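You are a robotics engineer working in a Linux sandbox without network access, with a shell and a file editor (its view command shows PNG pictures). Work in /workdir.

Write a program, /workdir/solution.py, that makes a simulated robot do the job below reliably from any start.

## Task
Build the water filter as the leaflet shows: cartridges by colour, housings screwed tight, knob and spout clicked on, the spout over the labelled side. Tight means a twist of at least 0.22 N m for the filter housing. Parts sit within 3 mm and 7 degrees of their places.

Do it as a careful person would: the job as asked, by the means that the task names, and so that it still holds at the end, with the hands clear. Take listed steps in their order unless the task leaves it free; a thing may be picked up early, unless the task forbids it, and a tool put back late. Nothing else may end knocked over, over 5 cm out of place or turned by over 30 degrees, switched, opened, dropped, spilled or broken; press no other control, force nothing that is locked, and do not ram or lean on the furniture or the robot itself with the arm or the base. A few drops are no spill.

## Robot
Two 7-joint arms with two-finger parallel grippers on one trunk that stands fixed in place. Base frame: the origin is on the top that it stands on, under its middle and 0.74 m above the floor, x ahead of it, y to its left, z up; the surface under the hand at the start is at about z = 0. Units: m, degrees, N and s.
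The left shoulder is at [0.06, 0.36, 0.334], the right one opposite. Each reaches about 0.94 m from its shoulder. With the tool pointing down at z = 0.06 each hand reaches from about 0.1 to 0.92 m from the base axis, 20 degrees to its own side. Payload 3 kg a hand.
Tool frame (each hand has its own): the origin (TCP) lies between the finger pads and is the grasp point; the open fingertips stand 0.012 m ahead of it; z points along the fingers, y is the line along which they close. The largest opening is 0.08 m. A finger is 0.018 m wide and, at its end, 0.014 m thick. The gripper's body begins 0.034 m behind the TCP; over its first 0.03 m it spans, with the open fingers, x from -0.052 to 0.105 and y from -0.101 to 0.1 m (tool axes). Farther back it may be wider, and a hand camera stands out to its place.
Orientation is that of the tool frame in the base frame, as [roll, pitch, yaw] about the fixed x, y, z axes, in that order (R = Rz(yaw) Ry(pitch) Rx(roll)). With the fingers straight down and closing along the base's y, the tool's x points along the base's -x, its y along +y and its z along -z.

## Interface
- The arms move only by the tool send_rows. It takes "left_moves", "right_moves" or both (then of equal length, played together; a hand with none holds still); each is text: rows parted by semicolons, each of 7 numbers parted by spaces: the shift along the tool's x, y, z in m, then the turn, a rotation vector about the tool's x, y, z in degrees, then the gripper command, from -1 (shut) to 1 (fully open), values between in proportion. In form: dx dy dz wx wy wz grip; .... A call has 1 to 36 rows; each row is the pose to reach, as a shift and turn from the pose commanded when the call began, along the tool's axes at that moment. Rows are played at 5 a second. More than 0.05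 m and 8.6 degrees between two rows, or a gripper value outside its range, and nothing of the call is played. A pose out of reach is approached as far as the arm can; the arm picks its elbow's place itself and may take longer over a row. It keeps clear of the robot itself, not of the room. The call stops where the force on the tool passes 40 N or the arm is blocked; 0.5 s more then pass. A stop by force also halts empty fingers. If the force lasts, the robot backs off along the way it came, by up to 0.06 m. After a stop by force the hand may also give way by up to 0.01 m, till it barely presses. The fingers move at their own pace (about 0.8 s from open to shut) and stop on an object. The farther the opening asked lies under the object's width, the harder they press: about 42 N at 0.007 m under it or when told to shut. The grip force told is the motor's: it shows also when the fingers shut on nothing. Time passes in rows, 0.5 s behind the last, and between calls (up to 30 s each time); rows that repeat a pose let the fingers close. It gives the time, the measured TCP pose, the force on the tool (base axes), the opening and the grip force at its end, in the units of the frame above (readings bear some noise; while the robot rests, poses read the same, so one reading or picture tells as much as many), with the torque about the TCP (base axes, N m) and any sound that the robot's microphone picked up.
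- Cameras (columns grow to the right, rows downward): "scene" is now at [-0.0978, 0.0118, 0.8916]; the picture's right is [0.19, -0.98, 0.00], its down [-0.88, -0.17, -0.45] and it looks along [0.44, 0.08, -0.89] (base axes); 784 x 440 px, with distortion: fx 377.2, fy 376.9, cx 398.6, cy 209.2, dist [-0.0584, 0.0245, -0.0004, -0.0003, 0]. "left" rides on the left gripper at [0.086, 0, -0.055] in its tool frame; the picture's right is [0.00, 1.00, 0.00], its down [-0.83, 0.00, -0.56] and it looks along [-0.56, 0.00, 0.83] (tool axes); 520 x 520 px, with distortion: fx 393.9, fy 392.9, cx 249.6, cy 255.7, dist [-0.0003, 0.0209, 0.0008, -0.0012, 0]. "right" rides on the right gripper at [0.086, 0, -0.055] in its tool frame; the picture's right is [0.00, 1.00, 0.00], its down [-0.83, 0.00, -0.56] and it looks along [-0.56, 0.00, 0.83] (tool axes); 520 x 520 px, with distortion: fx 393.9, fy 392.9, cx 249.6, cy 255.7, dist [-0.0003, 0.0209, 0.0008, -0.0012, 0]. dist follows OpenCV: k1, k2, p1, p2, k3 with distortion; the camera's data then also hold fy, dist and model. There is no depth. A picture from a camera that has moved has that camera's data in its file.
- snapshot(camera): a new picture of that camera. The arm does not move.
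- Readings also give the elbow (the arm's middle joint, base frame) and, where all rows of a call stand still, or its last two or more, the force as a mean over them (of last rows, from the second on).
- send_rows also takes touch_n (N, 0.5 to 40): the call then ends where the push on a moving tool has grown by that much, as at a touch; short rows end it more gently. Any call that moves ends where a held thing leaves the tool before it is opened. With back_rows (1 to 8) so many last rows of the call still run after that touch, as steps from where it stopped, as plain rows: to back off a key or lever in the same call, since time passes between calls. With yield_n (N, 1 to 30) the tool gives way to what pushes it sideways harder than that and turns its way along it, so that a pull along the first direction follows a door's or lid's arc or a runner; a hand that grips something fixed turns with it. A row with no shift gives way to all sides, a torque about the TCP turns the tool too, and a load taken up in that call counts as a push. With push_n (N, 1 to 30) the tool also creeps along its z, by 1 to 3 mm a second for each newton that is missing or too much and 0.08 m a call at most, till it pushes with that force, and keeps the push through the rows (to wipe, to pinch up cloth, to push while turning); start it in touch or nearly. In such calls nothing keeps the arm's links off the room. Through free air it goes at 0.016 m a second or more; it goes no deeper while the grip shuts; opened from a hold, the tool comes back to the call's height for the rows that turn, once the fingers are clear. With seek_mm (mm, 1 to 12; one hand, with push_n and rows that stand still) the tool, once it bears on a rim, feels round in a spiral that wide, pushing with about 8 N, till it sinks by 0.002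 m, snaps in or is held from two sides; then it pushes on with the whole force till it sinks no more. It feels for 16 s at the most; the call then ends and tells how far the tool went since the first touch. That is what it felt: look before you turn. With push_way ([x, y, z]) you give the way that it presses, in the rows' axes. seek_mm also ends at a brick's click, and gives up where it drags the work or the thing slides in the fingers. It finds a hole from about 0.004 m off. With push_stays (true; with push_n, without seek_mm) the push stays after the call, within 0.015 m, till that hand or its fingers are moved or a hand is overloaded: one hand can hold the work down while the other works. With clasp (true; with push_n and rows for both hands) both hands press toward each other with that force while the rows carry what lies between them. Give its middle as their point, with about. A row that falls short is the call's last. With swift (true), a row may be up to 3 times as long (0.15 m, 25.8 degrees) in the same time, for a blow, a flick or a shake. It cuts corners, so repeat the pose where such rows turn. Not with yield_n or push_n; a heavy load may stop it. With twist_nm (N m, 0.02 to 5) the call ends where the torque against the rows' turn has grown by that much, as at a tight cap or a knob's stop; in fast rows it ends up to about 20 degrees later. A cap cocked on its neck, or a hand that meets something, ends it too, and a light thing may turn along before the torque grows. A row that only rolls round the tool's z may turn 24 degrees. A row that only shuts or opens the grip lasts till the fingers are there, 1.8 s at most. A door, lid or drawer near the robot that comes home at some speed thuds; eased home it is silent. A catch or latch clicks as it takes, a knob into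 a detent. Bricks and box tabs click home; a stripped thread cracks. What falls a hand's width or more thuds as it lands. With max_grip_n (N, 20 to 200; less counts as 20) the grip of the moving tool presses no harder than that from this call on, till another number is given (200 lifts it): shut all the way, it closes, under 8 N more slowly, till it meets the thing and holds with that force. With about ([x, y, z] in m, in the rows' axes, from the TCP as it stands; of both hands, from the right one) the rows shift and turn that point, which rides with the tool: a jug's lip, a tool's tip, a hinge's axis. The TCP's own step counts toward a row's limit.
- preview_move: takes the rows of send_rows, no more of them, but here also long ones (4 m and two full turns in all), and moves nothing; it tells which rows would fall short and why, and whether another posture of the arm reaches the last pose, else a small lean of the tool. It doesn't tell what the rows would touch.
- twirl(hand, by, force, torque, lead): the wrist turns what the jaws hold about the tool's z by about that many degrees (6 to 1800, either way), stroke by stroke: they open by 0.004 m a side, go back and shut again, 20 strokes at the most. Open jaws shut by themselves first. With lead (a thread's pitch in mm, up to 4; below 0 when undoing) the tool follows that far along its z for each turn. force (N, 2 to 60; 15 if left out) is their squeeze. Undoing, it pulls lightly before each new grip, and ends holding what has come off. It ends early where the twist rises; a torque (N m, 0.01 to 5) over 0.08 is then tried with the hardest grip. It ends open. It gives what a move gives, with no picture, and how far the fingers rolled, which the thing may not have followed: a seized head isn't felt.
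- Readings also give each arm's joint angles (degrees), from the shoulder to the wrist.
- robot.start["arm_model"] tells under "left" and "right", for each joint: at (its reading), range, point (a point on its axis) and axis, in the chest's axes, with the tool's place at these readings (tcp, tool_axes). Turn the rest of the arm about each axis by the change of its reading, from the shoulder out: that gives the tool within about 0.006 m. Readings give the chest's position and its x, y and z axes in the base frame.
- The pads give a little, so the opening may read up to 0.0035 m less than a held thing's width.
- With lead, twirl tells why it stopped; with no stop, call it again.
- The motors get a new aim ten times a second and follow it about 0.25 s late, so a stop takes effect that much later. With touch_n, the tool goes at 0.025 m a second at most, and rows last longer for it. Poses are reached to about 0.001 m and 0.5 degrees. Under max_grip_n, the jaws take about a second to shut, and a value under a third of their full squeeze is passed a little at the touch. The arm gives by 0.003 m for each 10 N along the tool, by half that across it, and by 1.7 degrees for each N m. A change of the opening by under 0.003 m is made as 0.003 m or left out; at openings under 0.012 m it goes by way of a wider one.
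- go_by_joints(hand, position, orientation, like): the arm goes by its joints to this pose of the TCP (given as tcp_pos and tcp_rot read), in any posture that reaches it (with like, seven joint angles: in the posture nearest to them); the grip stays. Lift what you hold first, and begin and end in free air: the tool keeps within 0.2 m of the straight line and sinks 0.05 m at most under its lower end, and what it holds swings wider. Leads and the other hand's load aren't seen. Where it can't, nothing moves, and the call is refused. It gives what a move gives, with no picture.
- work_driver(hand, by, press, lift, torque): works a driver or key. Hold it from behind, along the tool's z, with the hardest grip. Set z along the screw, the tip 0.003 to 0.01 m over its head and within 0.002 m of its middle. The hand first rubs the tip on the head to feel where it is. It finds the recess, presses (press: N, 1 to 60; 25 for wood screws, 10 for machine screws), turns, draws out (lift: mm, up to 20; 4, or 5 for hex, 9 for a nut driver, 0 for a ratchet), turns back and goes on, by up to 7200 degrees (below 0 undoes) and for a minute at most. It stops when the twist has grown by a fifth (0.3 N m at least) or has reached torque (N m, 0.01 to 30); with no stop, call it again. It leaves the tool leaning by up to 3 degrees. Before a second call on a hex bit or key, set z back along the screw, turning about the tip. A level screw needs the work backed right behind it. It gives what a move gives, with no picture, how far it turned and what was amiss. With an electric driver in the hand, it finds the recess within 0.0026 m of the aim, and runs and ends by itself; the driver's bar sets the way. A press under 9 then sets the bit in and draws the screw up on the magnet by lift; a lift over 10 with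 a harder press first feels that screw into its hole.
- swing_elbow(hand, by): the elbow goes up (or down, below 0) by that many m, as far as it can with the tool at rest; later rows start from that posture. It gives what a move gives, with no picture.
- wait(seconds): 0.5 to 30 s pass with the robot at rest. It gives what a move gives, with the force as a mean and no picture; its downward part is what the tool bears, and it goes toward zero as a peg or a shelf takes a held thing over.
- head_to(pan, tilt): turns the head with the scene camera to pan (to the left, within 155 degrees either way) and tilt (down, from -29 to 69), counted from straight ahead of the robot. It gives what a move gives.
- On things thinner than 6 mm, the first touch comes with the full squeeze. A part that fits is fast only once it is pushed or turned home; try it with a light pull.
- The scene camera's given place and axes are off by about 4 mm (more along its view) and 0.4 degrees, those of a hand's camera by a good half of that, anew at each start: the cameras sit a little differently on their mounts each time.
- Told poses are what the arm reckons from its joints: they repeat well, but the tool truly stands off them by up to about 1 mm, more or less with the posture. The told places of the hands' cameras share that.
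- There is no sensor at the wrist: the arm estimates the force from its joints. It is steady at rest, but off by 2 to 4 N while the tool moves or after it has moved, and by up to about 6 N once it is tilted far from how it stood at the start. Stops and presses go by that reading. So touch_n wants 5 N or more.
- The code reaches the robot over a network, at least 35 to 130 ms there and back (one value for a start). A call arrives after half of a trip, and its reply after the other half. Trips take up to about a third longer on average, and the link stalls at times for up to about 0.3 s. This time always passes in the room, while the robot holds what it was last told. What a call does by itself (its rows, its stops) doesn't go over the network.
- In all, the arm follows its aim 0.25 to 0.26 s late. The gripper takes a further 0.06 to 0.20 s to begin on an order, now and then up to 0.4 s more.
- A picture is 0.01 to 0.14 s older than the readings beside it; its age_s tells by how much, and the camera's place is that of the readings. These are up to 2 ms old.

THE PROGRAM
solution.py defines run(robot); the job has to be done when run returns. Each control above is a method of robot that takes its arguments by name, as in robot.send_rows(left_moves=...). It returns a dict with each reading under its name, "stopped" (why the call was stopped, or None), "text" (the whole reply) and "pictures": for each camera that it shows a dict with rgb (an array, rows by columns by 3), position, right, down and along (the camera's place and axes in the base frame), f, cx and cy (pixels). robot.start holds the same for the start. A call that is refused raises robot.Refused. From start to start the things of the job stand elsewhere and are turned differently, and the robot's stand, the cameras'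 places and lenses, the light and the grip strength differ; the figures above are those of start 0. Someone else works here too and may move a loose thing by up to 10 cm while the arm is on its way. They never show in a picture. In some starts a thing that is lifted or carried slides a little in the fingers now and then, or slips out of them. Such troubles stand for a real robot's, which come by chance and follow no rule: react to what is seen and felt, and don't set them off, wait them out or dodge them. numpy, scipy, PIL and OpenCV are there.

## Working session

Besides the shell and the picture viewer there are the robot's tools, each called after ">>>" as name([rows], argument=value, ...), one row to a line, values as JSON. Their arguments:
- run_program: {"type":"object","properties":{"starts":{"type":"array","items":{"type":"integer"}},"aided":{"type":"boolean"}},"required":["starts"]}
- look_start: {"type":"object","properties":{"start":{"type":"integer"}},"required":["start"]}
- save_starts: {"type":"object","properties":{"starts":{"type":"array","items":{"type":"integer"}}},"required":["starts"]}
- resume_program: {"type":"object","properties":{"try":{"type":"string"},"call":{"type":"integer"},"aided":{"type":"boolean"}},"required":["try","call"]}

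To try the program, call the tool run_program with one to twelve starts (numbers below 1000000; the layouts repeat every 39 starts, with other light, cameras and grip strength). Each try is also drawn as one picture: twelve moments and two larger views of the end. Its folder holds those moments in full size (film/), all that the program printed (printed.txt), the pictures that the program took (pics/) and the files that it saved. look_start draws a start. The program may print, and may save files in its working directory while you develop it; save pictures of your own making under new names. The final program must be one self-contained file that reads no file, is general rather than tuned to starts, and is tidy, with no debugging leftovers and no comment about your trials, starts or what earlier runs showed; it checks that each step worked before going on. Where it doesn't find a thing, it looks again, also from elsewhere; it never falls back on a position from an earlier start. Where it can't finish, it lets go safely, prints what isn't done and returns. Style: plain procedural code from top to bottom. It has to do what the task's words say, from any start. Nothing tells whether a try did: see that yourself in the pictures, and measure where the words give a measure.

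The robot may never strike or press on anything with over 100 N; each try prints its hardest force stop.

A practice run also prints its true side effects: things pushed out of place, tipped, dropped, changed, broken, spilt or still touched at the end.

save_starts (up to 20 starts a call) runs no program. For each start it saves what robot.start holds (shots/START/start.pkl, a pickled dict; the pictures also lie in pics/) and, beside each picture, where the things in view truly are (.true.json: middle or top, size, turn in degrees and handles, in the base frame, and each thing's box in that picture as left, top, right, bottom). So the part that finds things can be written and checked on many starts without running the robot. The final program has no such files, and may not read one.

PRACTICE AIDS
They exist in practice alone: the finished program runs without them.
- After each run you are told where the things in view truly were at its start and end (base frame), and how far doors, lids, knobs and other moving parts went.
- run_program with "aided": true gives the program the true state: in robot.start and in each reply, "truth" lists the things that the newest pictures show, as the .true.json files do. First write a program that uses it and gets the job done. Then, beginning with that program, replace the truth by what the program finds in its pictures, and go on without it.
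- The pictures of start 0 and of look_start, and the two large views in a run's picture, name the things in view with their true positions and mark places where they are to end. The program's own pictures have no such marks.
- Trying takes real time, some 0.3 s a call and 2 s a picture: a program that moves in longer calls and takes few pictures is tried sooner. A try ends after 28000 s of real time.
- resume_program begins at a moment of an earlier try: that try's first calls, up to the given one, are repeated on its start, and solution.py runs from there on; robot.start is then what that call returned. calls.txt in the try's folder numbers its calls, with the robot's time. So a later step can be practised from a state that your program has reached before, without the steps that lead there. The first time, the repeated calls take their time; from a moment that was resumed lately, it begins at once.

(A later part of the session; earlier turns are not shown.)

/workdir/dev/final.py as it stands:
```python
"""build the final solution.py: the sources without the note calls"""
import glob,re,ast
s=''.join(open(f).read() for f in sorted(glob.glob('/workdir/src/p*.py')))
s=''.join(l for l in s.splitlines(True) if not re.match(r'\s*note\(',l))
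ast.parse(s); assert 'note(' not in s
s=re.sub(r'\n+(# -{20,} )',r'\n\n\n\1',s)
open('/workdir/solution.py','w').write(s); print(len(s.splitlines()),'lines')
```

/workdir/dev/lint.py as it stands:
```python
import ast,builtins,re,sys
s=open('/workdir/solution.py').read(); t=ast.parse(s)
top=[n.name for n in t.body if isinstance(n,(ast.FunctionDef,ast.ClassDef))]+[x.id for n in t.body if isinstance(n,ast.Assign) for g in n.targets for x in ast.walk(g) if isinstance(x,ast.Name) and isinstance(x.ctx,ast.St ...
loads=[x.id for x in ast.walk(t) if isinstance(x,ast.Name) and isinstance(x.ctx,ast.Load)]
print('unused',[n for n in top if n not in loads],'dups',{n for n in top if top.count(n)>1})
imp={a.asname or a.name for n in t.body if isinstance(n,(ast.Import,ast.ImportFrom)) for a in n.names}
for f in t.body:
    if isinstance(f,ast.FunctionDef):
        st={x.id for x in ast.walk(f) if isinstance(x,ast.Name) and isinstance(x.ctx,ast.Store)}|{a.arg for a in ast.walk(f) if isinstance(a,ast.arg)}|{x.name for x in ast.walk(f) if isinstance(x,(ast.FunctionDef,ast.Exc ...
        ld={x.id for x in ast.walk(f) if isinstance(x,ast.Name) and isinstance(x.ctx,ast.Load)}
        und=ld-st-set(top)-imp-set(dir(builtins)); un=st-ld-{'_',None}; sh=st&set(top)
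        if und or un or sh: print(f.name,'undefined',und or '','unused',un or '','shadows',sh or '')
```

```bash
cd /workdir; python3 dev/final.py; python3 dev/lint.py; grep -n "truth\|open(\|note(" solution.py | head; cp solution.py dev/final_v1.py; cat src/p3.py src/p4.py
```

```text
1972 lines
unused ['run'] dups set()

# ---------------------------------------------------------------------------------- moving the hands

def call(control, **arguments):
    state['reply'] = getattr(state['robot'], control)(**arguments)
    return state['reply']


def reading(hand, name):
    return np.array(state['reply'][f'{hand}_{name}'], float)


def joints(hand):
    return reading(hand, 'joint angles')


def tool_pose(hand):
    pose = shift(*reading(hand, 'tcp_pos'))
    pose[:3, :3] = Rotation.from_euler('xyz', reading(hand, 'tcp_rot'), degrees=True).as_matrix()
    return pose


def heard(*sounds):
    lines = [line for line in state['reply']['text'].splitlines() if line.startswith('heard')]
    return any(sound in line for sound in sounds for line in lines)


def lose(name):
    """Forget where a thing is; a part may from now on lie in any way, most likely near its last place."""
    thing = things.pop(name)
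    if thing['kind'] in MIDDLE:
        state['lost'][name] = (thing['pose'] @ shift(z=MIDDLE[thing['kind']]))[:2, 3]


def check_load(hand):
    """Notice a thing that has left the fingers, and keep the place of one that has not."""
    load = state['load']
    if load and load['hand'] == hand:
        things[load['name']]['pose'] = tool_pose(hand) @ load['hold']
        if ('left the tool' in (state['reply']['stopped'] or '') or reading(hand, 'grip_force') < 0.5
                or reading(hand, 'finger_gap') < min(load['gap'] - 0.002, 0.6 * load['gap'])):
            state.update(load=None, shaken=True)
            lose(load['name'])
            raise Trouble(f'the {load["name"]} left the fingers')


def play(hand, motions, **options):
    """Play rows, each a motion from the present pose; tell why they were stopped, if so."""
    rows = ';'.join(' '.join(f'{n:.5f}' for n in (*motion, state['grip'][hand])) for motion in motions)
    stopped = call('send_rows', **{f'{hand}_moves': rows}, **options)['stopped']
    check_load(hand)
    return stopped


def set_fingers(hand, opening, **options):
    state['grip'][hand] = opening / 0.04 - 1
    play(hand, [np.zeros(6)], **options)


def slide(hand, goal, speed=0.16, **options):
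    """Move the tool in a straight line; tell why it was stopped, if so."""
    motion = as_motion(inverse(tool_pose(hand)) @ goal)
    count = int(max(length(motion[:3]) * 5 / speed, length(motion[3:]) / 6)) + 1
    parts = np.arange(1, min(count, 36) + 1) / count
    stopped = play(hand, [motion * part for part in parts], **options)
    return slide(hand, goal, speed, **options) if count > 36 and not stopped else stopped


def reach(hand, goal, speed=0.16, within=0.002, tip=np.zeros(3)):
    """Move through free air, and correct until the tip, given in the tool's frame, is in place."""
    for _ in range(3):
        if slide(hand, goal, speed):
            raise Trouble('the hand met something on its way')
        miss = length(apply(tool_pose(hand), tip[None]) - apply(goal, tip[None]))[0]
        if miss < within:
            return
    if miss > 0.003:
        raise Trouble('the hand fell short of its goal')


def lower_to_touch(hand, goal, force=7, speed=0.02):
    """Move toward the goal until something is felt; tell how far above the goal that was."""
    slide(hand, goal, speed, touch_n=force)
    return tool_pose(hand)[Z, 3] - goal[Z, 3]


def swing(hand, posture):
    """Go straight in joint space, in legs on which the tool keeps near a straight line."""
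    start = joints(hand)
    path = tool_at(hand, np.linspace(start, posture, 9))[:, :3, 3]
    stray = length(path - np.linspace(path[0], path[-1], 9)).max()
    if stray < 0.16 and path[:, Z].min() > min(path[0, Z], path[-1, Z]) - 0.035:
        try:
            reply = call('go_by_joints', hand=hand, position=path[-1].tolist(),
                         orientation=roll_pitch_yaw(tool_at(hand, posture)), like=posture.tolist())
            check_load(hand)
            if reply['stopped'] or length(tool_pose(hand)[:3, 3] - path[-1]) > 0.01:
                raise Trouble('the arm was stopped on its way')
            return
        except state['robot'].Refused:
            if abs(posture - start).max() < 4:
                raise
    swing(hand, (start + posture) / 2)
    swing(hand, posture)


# ---------------------------------------------------------------------------------- pictures

def project(view, points):
    """The pixels of points, and how far ahead of the camera they lie."""
    local = (points - view['pose'][:3, 3]) @ view['pose'][:3, :3]
    ahead = local[..., Z].clip(1e-4)
    x, y = local[..., X] / ahead, local[..., Y] / ahead
    k1, k2, p1, p2, k3 = view['dist']
    square = np.minimum(x * x + y * y, 4)
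    radial = 1 + square * (k1 + square * (k2 + square * k3))
    u = x * radial + 2 * p1 * x * y + p2 * (square + 2 * x * x)
    v = y * radial + 2 * p2 * x * y + p1 * (square + 2 * y * y)
    return np.stack([view['f'] * u + view['cx'], view['fy'] * v + view['cy']], -1)


def in_frame(view, pixels):
    height, width = view['image'].shape[:2]
    u, v = pixels[..., 0], pixels[..., 1]
    return (u > 2) & (u < width - 3) & (v > 2) & (v < height - 3)


def sample(view, image, points):
    """The picture's values at those of the points that lie in it."""
    pixels = project(view, points)
    u, v = np.rint(pixels[in_frame(view, pixels)]).astype(int).T
    return image[v, u]


def colour_maps(view):
    """How much each pixel is of each colour, judged against the table's wood in this camera."""
    red, green, blue = np.moveaxis(np.log(view['image'] + 4), -1, 0)
    colour = np.stack([red - blue, green - (red + blue) / 2, (red + green + blue) / 3], -1)
    if view['camera'] not in state['wood']:
        table = sample(view, colour, grid(np.arange(0.15, 0.7, 0.01), np.arange(-0.5, 0.5, 0.01), 0))
        state['wood'][view['camera']] = np.median(table[table[:, 0] > np.median(table[:, 0]) - 0.2], 0)
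    warmth, tint, light = np.moveaxis(colour - state['wood'][view['camera']], -1, 0)
    slope = np.hypot(*np.gradient(light))
    maps = {'light': light, 'warmth': warmth, 'edge': ramp(slope, 0.04, 0.1),
            'black': ramp(light, -0.6, -1.0), 'dark': ramp(light, 0.25, -0.1),
            'red': cv2.dilate(ramp(tint, -0.04, -0.16) * ramp(warmth, -0.3, -0.1), np.ones((3, 3))),
            'blue': ramp(warmth, -0.7, -1.0) * ramp(light, -1.7, -1.3),
            'grey': ramp(warmth, -0.22, -0.4) * ramp(warmth, -0.95, -0.75) * ramp(light, -1.2, -0.9),
            'beige': ramp(warmth, -0.45, -0.33) * ramp(tint - 0.12 * warmth, 0.005, 0.03)
            * ramp(light, -1.0, -0.6), 'wood': ramp(warmth, -0.3, -0.15)}
    maps['other'] = 1 - maps['wood']
    maps['thin'] = cv2.morphologyEx(maps['other'], cv2.MORPH_TOPHAT, np.ones((17, 17)))
    maps['pale'] = maps['other'] * ramp(light, 0.1, 0.4)
    return maps


def robot_solids(camera):
    """What of the robot may stand in a camera's view."""
    solids = list(STAND)
    for hand in HANDS:
        shown = (BALL_LINK < 7) | (hand != camera)
        solids += [rod(r, (-0.8 * r, 0.8 * r), frame=shift(*centre))
                   for centre, r in zip(arm_balls(hand, joints(hand))[shown], BALL_RADIUS[shown])]
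        solids += placed(tool_pose(hand), fingers(reading(hand, 'finger_gap')))
    return solids


def take_picture(camera):
    time.sleep(0.2)
    picture = state['robot'].snapshot(camera=camera)['pictures'][camera]
    left, _, right = np.linalg.svd(np.column_stack([picture[k] for k in ('right', 'down', 'along')]))
    pose = shift(*picture['position'])
    pose[:3, :3] = left @ right
    view = {key: picture[key] for key in ('f', 'fy', 'cx', 'cy', 'dist')}
    view.update(camera=camera, pose=pose @ state['mount'].get(camera, np.eye(4)),
                image=cv2.GaussianBlur(picture['rgb'].astype(np.float32), (0, 0), 0.7),
                robot=robot_solids(camera))
    view['maps'] = colour_maps(view)
    return view


def solids_of(names):
    return [solid for name in names
            for solid in placed(things[name]['pose'], SOLIDS[things[name]['kind']])]


def all_but(*names):
    return [name for name in things if name not in names]


# ---------------------------------------------------------------------------------- fitting outlines

def outline_points(view, kind, pose, hiding):
    """Points, in the thing's frame, on its visible outlines, with the outlines' normals."""
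    points, normals = [], []
    for part in OUTLINES[kind]:
        pixels = project(view, apply(pose, part)).clip(-1e4, 1e4)
        corners = cv2.convexHull(pixels.astype(np.float32), returnPoints=False).ravel()
        ends = np.roll(corners, -1)
        sides = pixels[ends] - pixels[corners]
        marks = np.r_[0, np.cumsum(length(sides))]
        at = np.arange(1.5, marks[-1], max(3, marks[-1] / 600))
        side = np.searchsorted(marks, at, 'right') - 1
        share = ((at - marks[side]) / length(sides[side]))[:, None]
        points.append(part[corners[side]] * (1 - share) + part[ends[side]] * share)
        normals.append(sides[side, ::-1] * [1, -1] / length(sides[side])[:, None])
    points, normals = np.vstack(points), np.vstack(normals)
    origin = view['pose'][:3, 3]
    rays = apply(pose, points) - origin
    far = length(rays)
    rays /= far[:, None]
    shrink = 0.0025 if kind == 'spout' else 0.0006
    shown = (in_frame(view, project(view, apply(pose, points)))
             & (first_hit(origin, rays, placed(pose, SOLIDS[kind]), -shrink) > far - 0.002)
             & (first_hit(origin, rays, hiding + view['robot'], 0.0015) > far - 0.003))
    return points[shown], normals[shown]


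def edge_strengths(view, pixels, normals, offsets):
    """How sharply the colour changes at these offsets along each normal."""
    along = np.r_[offsets[0] - 0.5, offsets, offsets[-1] + 0.5]
    line = (pixels[:, None] + along[:, None] * normals[:, None]).astype(np.float32)
    colours = cv2.remap(view['image'], line[..., 0], line[..., 1], cv2.INTER_CUBIC,
                        borderMode=cv2.BORDER_REPLICATE)
    change = colours[:, 2:] - colours[:, :-2]
    brightness = change.mean(-1)
    return np.hypot(brightness, 2 * length(change - brightness[..., None]))


def best_guess(strengths, offsets, effects, now):
    """Search at random, ever more narrowly, for the change that lays most outline on edges."""
    gain = ramp(strengths, 2, 9) * (strengths >= cv2.dilate(strengths, np.ones((1, 9))) * 0.7)
    rows = np.arange(len(gain))[:, None]
    guesses = np.zeros((1, len(now)))
    for spread in (1.0, 0.6, 0.35, 0.2, 0.1, 0.05):
        guesses = np.repeat(guesses, 1500 // len(guesses), 0)
        guesses[1:] += state['random'].normal(0, spread, guesses[1:].shape)
        blurred = cv2.GaussianBlur(gain, (41, 1), 1 + 4 * spread)
        at = np.rint((effects @ guesses.T - offsets[0]) * 2).astype(int).clip(0, len(offsets) - 1)
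        score = blurred[rows, at].mean(0) / blurred.max(1).mean().clip(1e-6)
        guesses = guesses[np.argsort(0.004 * length(guesses + now) ** 2 - score)[:30]]
    return guesses[0]


def fit(views, kind, pose, frame, spread, hiding, mount_spread=np.zeros(6)):
    """Fit a thing's outlines to pictures.

    The thing may shift and turn in the given frame, and the camera on its mount, by about the
    given spreads. Returns the thing's pose, the camera's correction and the share of the outline
    that lies on edges.
    """
    spread = np.r_[spread, mount_spread]
    steps = np.diag(spread)[spread > 0]
    change = np.zeros(len(steps))

    def posed(change):
        motion = change @ steps
        return frame @ as_pose(motion[:6]) @ inverse(frame) @ pose, as_pose(motion[6:])

    def pixels_of(view, points, change):
        thing, mount = posed(change)
        return project(dict(view, pose=view['pose'] @ mount), apply(thing, points))

    for span in (45, 12, 4, 2.5, 2):
        offsets = np.arange(-span, span + 0.1, 0.5)
        strengths, effects = [], []
        for view in views:
            thing, mount = posed(change)
            points, normals = outline_points(dict(view, pose=view['pose'] @ mount), kind, thing, hiding)
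            if len(points):
                pixels = pixels_of(view, points, change)
                strengths.append(edge_strengths(view, pixels, normals, offsets))
                effects.append(np.column_stack([
                    ((pixels_of(view, points, change + 0.01 * step) - pixels) * normals).sum(1) * 100
                    for step in np.eye(len(change))]))
        if sum(map(len, strengths)) < 12:
            return pose, np.eye(4), 0.0
        strengths, effects = np.vstack(strengths), np.vstack(effects)
        if span > 5:
            scale = span / 45
            some = slice(None, None, len(strengths) // 400 + 1)
            change = change + scale * best_guess(strengths[some], offsets, effects[some] * scale,
                                                 change / scale * (span == 45))
            continue
        middle, before, after = strengths[:, 1:-1], strengths[:, :-2], strengths[:, 2:]
        peaks = middle * (middle >= after) * (middle > before) * np.exp(-(offsets[1:-1] / span) ** 2)
        at = np.arange(len(peaks)), peaks.argmax(1)
        bend = np.maximum(2 * middle[at] - before[at] - after[at], 1e-6)
        miss = offsets[1:-1][at[1]] + (0.25 * (after[at] - before[at]) / bend).clip(-0.5, 0.5)
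        weight = ramp(peaks.max(1), 2, 7)
        step = np.zeros(len(change))
        for tolerance in (span / 2, span / 3, 0.7, 0.6):
            trust = weight / (1 + ((miss - effects @ step) / tolerance) ** 2) ** 2
            normal = effects.T @ (effects * trust[:, None]) + np.eye(len(change))
            step = np.linalg.solve(normal, effects.T @ (trust * miss) - change)
        change = change + step
    return *posed(change), float(np.mean(weight * np.exp(-(miss - effects @ step) ** 2)))
```

>>> run_program(starts=[200,201,202,203,204,205,206,207,208,209])

```text
start 200: the program ran to its end; ended at 1310 s after 700 calls; force stops 0; side effects: none; picture: runs/031_start200/film.png
truly, at the start (base frame, m): filter base middle [0.172, -0.047, 0.032], turned -83.0 degrees; sealing ring middle [0.36, 0.095, 0.023], turned -90.0 degrees; sediment cartridge middle [0.174, 0.265, 0.056], turned -122.0 degrees; sealing ring middle [0.36, 0.008, 0.023], turned -90.0 degrees; carbon cartridge middle [0.402, 0.325, 0.056], turned -77.0 degrees; sealing ring middle [0.36, -0.079, 0.023], turned -90.0 degrees; mineral cartridge middle [0.333, 0.203, 0.056], turned -37.0 degrees; filter housing middle [0.282, -0.27, 0.028], turned 59.0 degrees; filter housing middle [0.214, -0.424, 0.028], turned -158.0 degrees; filter housing middle [0.378, -0.352, 0.028], turned -105.0 degrees; valve knob middle [0.424, 0.169, 0.01], turned 136.0 degrees; filter spout middle [0.37, -0.177, 0.095], turned 0.0 degrees; filter leaflet middle [0.568, -0.047, 0.133], turned -90.0 degrees; ribbed parts board middle [0.36, -0.015, 0.016], turned -90.0 degrees
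truly, at the end (base frame, m): filter base middle [0.171, -0.046, 0.032], turned -83.0 degrees; sediment cartridge middle [0.155, 0.087, 0.093], turned -100.0 degrees; sealing ring middle [0.166, 0.004, 0.04], turned 158.0 degrees; carbon cartridge middle [0.165, 0.003, 0.093], turned -143.0 degrees; sealing ring middle [0.176, -0.08, 0.039], turned -109.0 degrees; mineral cartridge middle [0.176, -0.082, 0.093], turned -89.0 degrees; filter housing middle [0.165, 0.003, 0.107], turned 70.0 degrees; filter housing middle [0.176, -0.081, 0.107], turned 138.0 degrees; filter housing middle [0.155, 0.088, 0.107], turned -74.0 degrees; valve knob middle [0.19, -0.197, 0.055], turned 13.0 degrees; filter spout middle [0.151, -0.155, 0.124], turned -82.0 degrees; lid middle [0.59, -0.79, 0.283], turned -90.0 degrees
Trouble: the ring 2 left the fingers
Trouble: the ring 2 left the fingers
Trouble: the housing 2 is not where it was
Trouble: the housing 2 left the fingers
Trouble: the housing 2 left the fingers
Trouble: the spout does not go into its seat
The filter is built.

start 201: the program ran to its end; ended at 778 s after 477 calls; force stops 0; side effects: none; picture: runs/031_start201/film.png
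truly, at the start (base frame, m): filter base middle [0.228, -0.005, 0.032], turned -124.0 degrees; sealing ring middle [0.504, 0.129, 0.023], turned -100.0 degrees; sediment cartridge middle [0.355, 0.24, 0.056], turned -30.0 degrees; sealing ring middle [0.489, 0.043, 0.023], turned -100.0 degrees; carbon cartridge middle [0.297, 0.388, 0.056], turned 161.0 degrees; sealing ring middle [0.473, -0.043, 0.023], turned -100.0 degrees; mineral cartridge middle [0.217, 0.246, 0.056], turned -34.0 degrees; filter housing middle [0.286, -0.261, 0.028], turned 41.0 degrees; filter housing middle [0.249, -0.426, 0.028], turned -9.0 degrees; filter housing middle [0.434, -0.25, 0.028], turned -180.0 degrees; valve knob middle [0.297, 0.308, 0.01], turned 104.0 degrees; filter spout middle [0.465, -0.141, 0.095], turned -10.0 degrees; filter leaflet middle [0.665, -0.155, 0.133], turned -90.0 degrees; ribbed parts board middle [0.485, 0.02, 0.016], turned -100.0 degrees
truly, at the end (base frame, m): filter base middle [0.225, -0.002, 0.032], turned -125.0 degrees; sealing ring middle [0.253, 0.039, 0.039], turned -101.0 degrees; sediment cartridge middle [0.303, 0.108, 0.093], turned -18.0 degrees; sealing ring middle [0.206, -0.03, 0.039], turned -160.0 degrees; carbon cartridge middle [0.253, 0.039, 0.093], turned 6.0 degrees; mineral cartridge middle [0.205, -0.03, 0.093], turned -84.0 degrees; filter housing middle [0.254, 0.039, 0.107], turned -152.0 degrees; filter housing middle [0.303, 0.109, 0.107], turned -117.0 degrees; filter housing middle [0.205, -0.031, 0.107], turned -59.0 degrees; valve knob middle [0.138, -0.126, 0.055], turned 38.0 degrees; filter spout middle [0.137, -0.069, 0.124], turned -124.0 degrees
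The filter is built.

start 202: the program ran to its end; ended at 720 s after 437 calls; force stops 0; side effects: none; picture: runs/031_start202/film.png
truly, at the start (base frame, m): filter base middle [0.208, 0.05, 0.032], turned -102.0 degrees; sealing ring middle [0.371, 0.185, 0.023], turned -94.0 degrees; sediment cartridge middle [0.251, 0.381, 0.056], turned -48.0 degrees; sealing ring middle [0.365, 0.098, 0.023], turned -94.0 degrees; carbon cartridge middle [0.335, 0.323, 0.056], turned -98.0 degrees; sealing ring middle [0.358, 0.012, 0.023], turned -94.0 degrees; mineral cartridge middle [0.227, 0.29, 0.056], turned -83.0 degrees; filter housing middle [0.205, -0.265, 0.028], turned -107.0 degrees; filter housing middle [0.31, -0.31, 0.028], turned 90.0 degrees; filter housing middle [0.552, -0.239, 0.028], turned -53.0 degrees; valve knob middle [0.399, 0.296, 0.01], turned -176.0 degrees; filter spout middle [0.36, -0.087, 0.095], turned -4.0 degrees; filter leaflet middle [0.574, 0.148, 0.133], turned -77.0 degrees; ribbed parts board middle [0.363, 0.075, 0.016], turned -94.0 degrees
truly, at the end (base frame, m): filter base middle [0.207, 0.05, 0.032], turned -102.0 degrees; sealing ring middle [0.236, 0.182, 0.04], turned -91.0 degrees; sediment cartridge middle [0.235, 0.183, 0.093], turned -76.0 degrees; carbon cartridge middle [0.218, 0.1, 0.093], turned -65.0 degrees; sealing ring middle [0.201, 0.015, 0.04], turned -107.0 degrees; mineral cartridge middle [0.2, 0.016, 0.093], turned -95.0 degrees; filter housing middle [0.205, -0.265, 0.028], turned -107.0 degrees; filter housing middle [0.218, 0.099, 0.107], turned -49.0 degrees; filter housing middle [0.235, 0.182, 0.107], turned -18.0 degrees; valve knob middle [0.399, 0.296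, 0.01], turned -176.0 degrees; filter spout middle [0.361, -0.087, 0.095], turned -4.0 degrees; lid middle [0.69, -0.69, 0.283], turned -90.0 degrees
Trouble: the hand fell short of its goal
Trouble: the hand fell short of its goal
Trouble: the hand fell short of its goal
Trouble: the hand fell short of its goal
Trouble: the fingers met something over the housing 2
Trouble: the hand fell short of its goal
Trouble: the hand fell short of its goal
Not done: tight housing 3, knob, spout

start 203: the program ran to its end; ended at 1035 s after 596 calls; force stops 1, the hardest at 40 N; side effects: none; picture: runs/031_start203/film.png
truly, at the start (base frame, m): filter base middle [0.251, 0.091, 0.032], turned 49.0 degrees; sealing ring middle [0.481, 0.206, 0.023], turned -92.0 degrees; sediment cartridge middle [0.362, 0.308, 0.056], turned 48.0 degrees; sealing ring middle [0.478, 0.119, 0.023], turned -92.0 degrees; carbon cartridge middle [0.474, 0.51, 0.056], turned 154.0 degrees; sealing ring middle [0.474, 0.032, 0.023], turned -92.0 degrees; mineral cartridge middle [0.255, 0.35, 0.056], turned -122.0 degrees; filter housing middle [0.356, -0.208, 0.028], turned -106.0 degrees; filter housing middle [0.122, -0.178, 0.028], turned -29.0 degrees; filter housing middle [0.494, -0.194, 0.028], turned -172.0 degrees; valve knob middle [0.433, 0.334, 0.01], turned -6.0 degrees; filter spout middle [0.481, -0.066, 0.095], turned -2.0 degrees; filter leaflet middle [0.661, 0.078, 0.133], turned -89.0 degrees; ribbed parts board middle [0.477, 0.096, 0.016], turned -92.0 degrees
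truly, at the end (base frame, m): filter base middle [0.249, 0.092, 0.032], turned 49.0 degrees; sediment cartridge middle [0.161, -0.01, 0.093], turned 52.0 degrees; sealing ring middle [0.271, 0.118, 0.04], turned -74.0 degrees; carbon cartridge middle [0.216, 0.053, 0.093], turned 84.0 degrees; sealing ring middle [0.216, 0.053, 0.04], turned -8.0 degrees; mineral cartridge middle [0.271, 0.118, 0.093], turned -65.0 degrees; filter housing middle [0.272, 0.118, 0.107], turned -45.0 degrees; filter housing middle [0.161, -0.011, 0.107], turned -98.0 degrees; filter housing middle [0.216, 0.054, 0.107], turned -109.0 degrees; valve knob middle [0.348, 0.207, 0.055], turned -62.0 degrees; filter spout middle [0.343, 0.15, 0.124], turned 50.0 degrees; lid middle [0.69, -0.69, 0.283], turned -90.0 degrees
Trouble: the hand met something on its way
Trouble: the blue cartridge left the fingers
Trouble: the housing 3 left the fingers
Trouble: the knob is not where it was
The filter is built.

start 204: the program ran to its end; ended at 754 s after 444 calls; force stops 0; side effects: none; picture: runs/031_start204/film.png
truly, at the start (base frame, m): filter base middle [0.228, 0.069, 0.032], turned 119.0 degrees; sealing ring middle [0.446, 0.213, 0.023], turned -90.0 degrees; sediment cartridge middle [0.369, 0.341, 0.056], turned -161.0 degrees; sealing ring middle [0.447, 0.126, 0.023], turned -90.0 degrees; carbon cartridge middle [0.398, 0.518, 0.056], turned 6.0 degrees; sealing ring middle [0.447, 0.039, 0.023], turned -90.0 degrees; mineral cartridge middle [0.3, 0.342, 0.056], turned 158.0 degrees; filter housing middle [0.265, -0.179, 0.028], turned 38.0 degrees; filter housing middle [0.265, -0.297, 0.028], turned 77.0 degrees; filter housing middle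 [0.474, -0.268, 0.028], turned 67.0 degrees; valve knob middle [0.475, 0.294, 0.01], turned 148.0 degrees; filter spout middle [0.457, -0.059, 0.095], turned 0.0 degrees; filter leaflet middle [0.645, 0.066, 0.133], turned -86.0 degrees; ribbed parts board middle [0.447, 0.103, 0.016], turned -90.0 degrees
truly, at the end (base frame, m): filter base middle [0.226, 0.07, 0.032], turned 119.0 degrees; sealing ring middle [0.29, -0.049, 0.04], turned -164.0 degrees; sediment cartridge middle [0.29, -0.048, 0.093], turned 121.0 degrees; carbon cartridge middle [0.25, 0.025, 0.093], turned -11.0 degrees; mineral cartridge middle [0.209, 0.1, 0.093], turned 82.0 degrees; filter housing middle [0.249, 0.026, 0.107], turned 20.0 degrees; filter housing middle [0.209, 0.1, 0.107], turned -96.0 degrees; filter housing middle [0.29, -0.049, 0.107], turned -99.0 degrees; valve knob middle [0.153, 0.203, 0.055], turned 178.0 degrees; filter spout middle [0.205, 0.177, 0.124], turned 118.0 degrees; lid middle [0.69, -0.69, 0.283], turned -90.0 degrees
The filter is built.

start 205: the program ran to its end; ended at 881 s after 509 calls; force stops 0; side effects: none; picture: runs/031_start205/film.png
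truly, at the start (base frame, m): filter base middle [0.322, -0.084, 0.032], turned -91.0 degrees; sealing ring middle [0.46, 0.045, 0.023], turned -90.0 degrees; sediment cartridge middle [0.475, 0.163, 0.056], turned 162.0 degrees; sealing ring middle [0.46, -0.042, 0.023], turned -90.0 degrees; carbon cartridge middle [0.507, 0.233, 0.056], turned 102.0 degrees; sealing ring middle [0.46, -0.129, 0.023], turned -90.0 degrees; mineral cartridge middle [0.308, 0.164, 0.056], turned -161.0 degrees; filter housing middle [0.365, -0.328, 0.028], turned 134.0 degrees; filter housing middle [0.422, -0.469, 0.028], turned 39.0 degrees; filter housing middle [0.492, -0.326, 0.028], turned 148.0 degrees; valve knob middle [0.371, 0.13, 0.01], turned -81.0 degrees; filter spout middle [0.47, -0.227, 0.095], turned 0.0 degrees; filter leaflet middle [0.664, -0.085, 0.133], turned -90.0 degrees; ribbed parts board middle [0.46, -0.065, 0.016], turned -90.0 degrees
truly, at the end (base frame, m): filter base middle [0.322, -0.083, 0.032], turned -92.0 degrees; sediment cartridge middle [0.326, 0.051, 0.093], turned 130.0 degrees; sealing ring middle [0.324, -0.033, 0.04], turned -124.0 degrees; carbon cartridge middle [0.324, -0.033, 0.093], turned 86.0 degrees; sealing ring middle [0.321, -0.117, 0.039], turned -108.0 degrees; mineral cartridge middle [0.32, -0.117, 0.093], turned -133.0 degrees; filter housing middle [0.326, 0.052, 0.107], turned 92.0 degrees; filter housing middle [0.323, -0.033, 0.107], turned -73.0 degrees; filter housing middle [0.321, -0.118, 0.107], turned -78.0 degrees; valve knob middle [0.317, -0.235, 0.055], turned -143.0 degrees; filter spout middle [0.282, -0.187, 0.123], turned -91.0 degrees
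Trouble: the housing 1 is not where it was
The filter is built.

start 206: the program ran to its end; ended at 825 s after 475 calls; force stops 0; side effects: none; picture: runs/031_start206/film.png
truly, at the start (base frame, m): filter base middle [0.231, -0.028, 0.032], turned 91.0 degrees; sealing ring middle [0.411, 0.098, 0.023], turned -105.0 degrees; sediment cartridge middle [0.212, 0.336, 0.056], turned -166.0 degrees; sealing ring middle [0.389, 0.014, 0.023], turned -105.0 degrees; carbon cartridge middle [0.424, 0.42, 0.056], turned 111.0 degrees; sealing ring middle [0.367, -0.07, 0.023], turned -105.0 degrees; mineral cartridge middle [0.255, 0.235, 0.056], turned 143.0 degrees; filter housing middle [0.261, -0.246, 0.028], turned -97.0 degrees; filter housing middle [0.358, -0.407, 0.028], turned -119.0 degrees; filter housing middle [0.399, -0.268, 0.028], turned 83.0 degrees; valve knob middle [0.372, 0.206, 0.01], turned -48.0 degrees; filter spout middle [0.352, -0.168, 0.095], turned -15.0 degrees; filter leaflet middle [0.61, -0.003, 0.133], turned -92.0 degrees; ribbed parts board middle [0.384, -0.008, 0.016], turned -105.0 degrees
truly, at the end (base frame, m): filter base middle [0.23, -0.028, 0.032], turned 90.0 degrees; sediment cartridge middle [0.23, -0.163, 0.093], turned -105.0 degrees; sealing ring middle [0.231, -0.077, 0.04], turned -136.0 degrees; carbon cartridge middle [0.23, -0.078, 0.093], turned 37.0 degrees; sealing ring middle [0.229, 0.007, 0.04], turned -89.0 degrees; mineral cartridge middle [0.23, 0.008, 0.093], turned 99.0 degrees; filter housing middle [0.23, 0.007, 0.107], turned -58.0 degrees; filter housing middle [0.231, -0.163, 0.107], turned -157.0 degrees; filter housing middle [0.23, -0.078, 0.107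], turned -48.0 degrees; valve knob middle [0.229, 0.124, 0.055], turned -47.0 degrees; filter spout middle [0.263, 0.078, 0.124], turned 91.0 degrees
The filter is built.

start 207: the program ran to its end; ended at 845 s after 514 calls; force stops 0; side effects: none; picture: runs/031_start207/film.png
truly, at the start (base frame, m): filter base middle [0.285, -0.037, 0.032], turned -90.0 degrees; sealing ring middle [0.411, 0.068, 0.023], turned -88.0 degrees; sediment cartridge middle [0.22, 0.259, 0.056], turned -175.0 degrees; sealing ring middle [0.414, -0.019, 0.023], turned -88.0 degrees; carbon cartridge middle [0.378, 0.304, 0.056], turned 134.0 degrees; sealing ring middle [0.417, -0.106, 0.023], turned -88.0 degrees; mineral cartridge middle [0.169, 0.184, 0.056], turned 100.0 degrees; filter housing middle [0.352, -0.338, 0.028], turned 177.0 degrees; filter housing middle [0.293, -0.487, 0.028], turned 154.0 degrees; filter housing middle [0.569, -0.336, 0.028], turned 60.0 degrees; valve knob middle [0.329, 0.214, 0.01], turned -84.0 degrees; filter spout middle [0.431, -0.203, 0.095], turned 2.0 degrees; filter leaflet middle [0.625, 0.079, 0.133], turned -81.0 degrees; ribbed parts board middle [0.415, -0.042, 0.016], turned -88.0 degrees
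truly, at the end (base frame, m): filter base middle [0.283, -0.035, 0.032], turned -90.0 degrees; sealing ring middle [0.284, -0.071, 0.04], turned -71.0 degrees; sediment cartridge middle [0.282, 0.1, 0.093], turned 155.0 degrees; sealing ring middle [0.282, 0.014, 0.04], turned -58.0 degrees; carbon cartridge middle [0.283, 0.016, 0.093], turned 104.0 degrees; mineral cartridge middle [0.284, -0.069, 0.093], turned 86.0 degrees; filter housing middle [0.283, 0.015, 0.107], turned 72.0 degrees; filter housing middle [0.284, -0.07, 0.107], turned -29.0 degrees; filter housing middle [0.282, 0.1, 0.107], turned -81.0 degrees; valve knob middle [0.285, -0.187, 0.055], turned 113.0 degrees; filter spout middle [0.251, -0.141, 0.124], turned -88.0 degrees
Trouble: the housing 2 is not where it was
The filter is built.

start 208: the program ran to its end; ended at 1308 s after 692 calls; force stops 0; side effects: none; picture: runs/031_start208/film.png
truly, at the start (base frame, m): filter base middle [0.193, 0.046, 0.032], turned -106.0 degrees; sealing ring middle [0.428, 0.187, 0.023], turned -87.0 degrees; sediment cartridge middle [0.3, 0.308, 0.056], turned 86.0 degrees; sealing ring middle [0.432, 0.1, 0.023], turned -87.0 degrees; carbon cartridge middle [0.273, 0.458, 0.056], turned 1.0 degrees; sealing ring middle [0.436, 0.013, 0.023], turned -87.0 degrees; mineral cartridge middle [0.344, 0.195, 0.056], turned -32.0 degrees; filter housing middle [0.184, -0.229, 0.028], turned 140.0 degrees; filter housing middle [0.293, -0.255, 0.028], turned 80.0 degrees; filter housing middle [0.42, -0.242, 0.028], turned -41.0 degrees; valve knob middle [0.538, 0.23, 0.01], turned 76.0 degrees; filter spout middle [0.451, -0.084, 0.095], turned 3.0 degrees; filter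 leaflet middle [0.615, -0.046, 0.133], turned -90.0 degrees; ribbed parts board middle [0.433, 0.077, 0.016], turned -87.0 degrees
truly, at the end (base frame, m): filter base middle [0.192, 0.045, 0.032], turned -107.0 degrees; sealing ring middle [0.23, 0.176, 0.039], turned -80.0 degrees; sediment cartridge middle [0.231, 0.175, 0.093], turned 65.0 degrees; carbon cartridge middle [0.206, 0.093, 0.093], turned -135.0 degrees; mineral cartridge middle [0.182, 0.011, 0.093], turned -79.0 degrees; filter housing middle [0.182, 0.012, 0.107], turned 43.0 degrees; filter housing middle [0.206, 0.093, 0.107], turned 97.0 degrees; filter housing middle [0.23, 0.175, 0.107], turned -173.0 degrees; valve knob middle [0.148, -0.1, 0.055], turned -31.0 degrees; filter spout middle [0.108, -0.031, 0.041], turned 146.0 degrees; lid middle [0.64, -0.74, 0.283], turned -90.0 degrees
Trouble: the beige cartridge left the fingers
Trouble: the housing 2 is not where it was
Trouble: the spout left the fingers
Trouble: the spout is not where it was
Trouble: no hand can take the part
Trouble: no hand can take the part
Trouble: no hand can take the part
Trouble: no hand can take the part
Trouble: no hand can take the part
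Not done: spout

start 209: the program ran to its end; ended at 807 s after 506 calls; force stops 0; side effects: none; picture: runs/031_start209/film.png
truly, at the start (base frame, m): filter base middle [0.246, 0.11, 0.032], turned -46.0 degrees; sealing ring middle [0.491, 0.197, 0.023], turned -91.0 degrees; sediment cartridge middle [0.304, 0.4, 0.056], turned 152.0 degrees; sealing ring middle [0.49, 0.11, 0.023], turned -91.0 degrees; carbon cartridge middle [0.473, 0.444, 0.056], turned -135.0 degrees; sealing ring middle [0.489, 0.023, 0.023], turned -91.0 degrees; mineral cartridge middle [0.23, 0.335, 0.056], turned -47.0 degrees; filter housing middle [0.375, -0.182, 0.028], turned -119.0 degrees; filter housing middle [0.28, -0.349, 0.028], turned 14.0 degrees; filter housing middle [0.519, -0.264, 0.028], turned 70.0 degrees; valve knob middle [0.381, 0.312, 0.01], turned 159.0 degrees; filter spout middle [0.498, -0.075, 0.095], turned -1.0 degrees; filter leaflet middle [0.664, 0.081, 0.133], turned -93.0 degrees; ribbed parts board middle [0.49, 0.087, 0.016], turned -91.0 degrees
truly, at the end (base frame, m): filter base middle [0.246, 0.111, 0.032], turned -47.0 degrees; sediment cartridge middle [0.153, 0.21, 0.093], turned 150.0 degrees; sealing ring middle [0.212, 0.147, 0.039], turned -74.0 degrees; carbon cartridge middle [0.212, 0.148, 0.093], turned -136.0 degrees; sealing ring middle [0.269, 0.086, 0.039], turned -48.0 degrees; mineral cartridge middle [0.27, 0.087, 0.093], turned -123.0 degrees; filter housing middle [0.153, 0.21, 0.107], turned -132.0 degrees; filter housing middle [0.211, 0.148, 0.107], turned 5.0 degrees; filter housing middle [0.27, 0.086, 0.107], turned -87.0 degrees; valve knob middle [0.35, 0.001, 0.055],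 turned -146.0 degrees; filter spout middle [0.294, 0.012, 0.124], turned -46.0 degrees; lid middle [0.69, -0.69, 0.283], turned -90.0 degrees
The filter is built.
```

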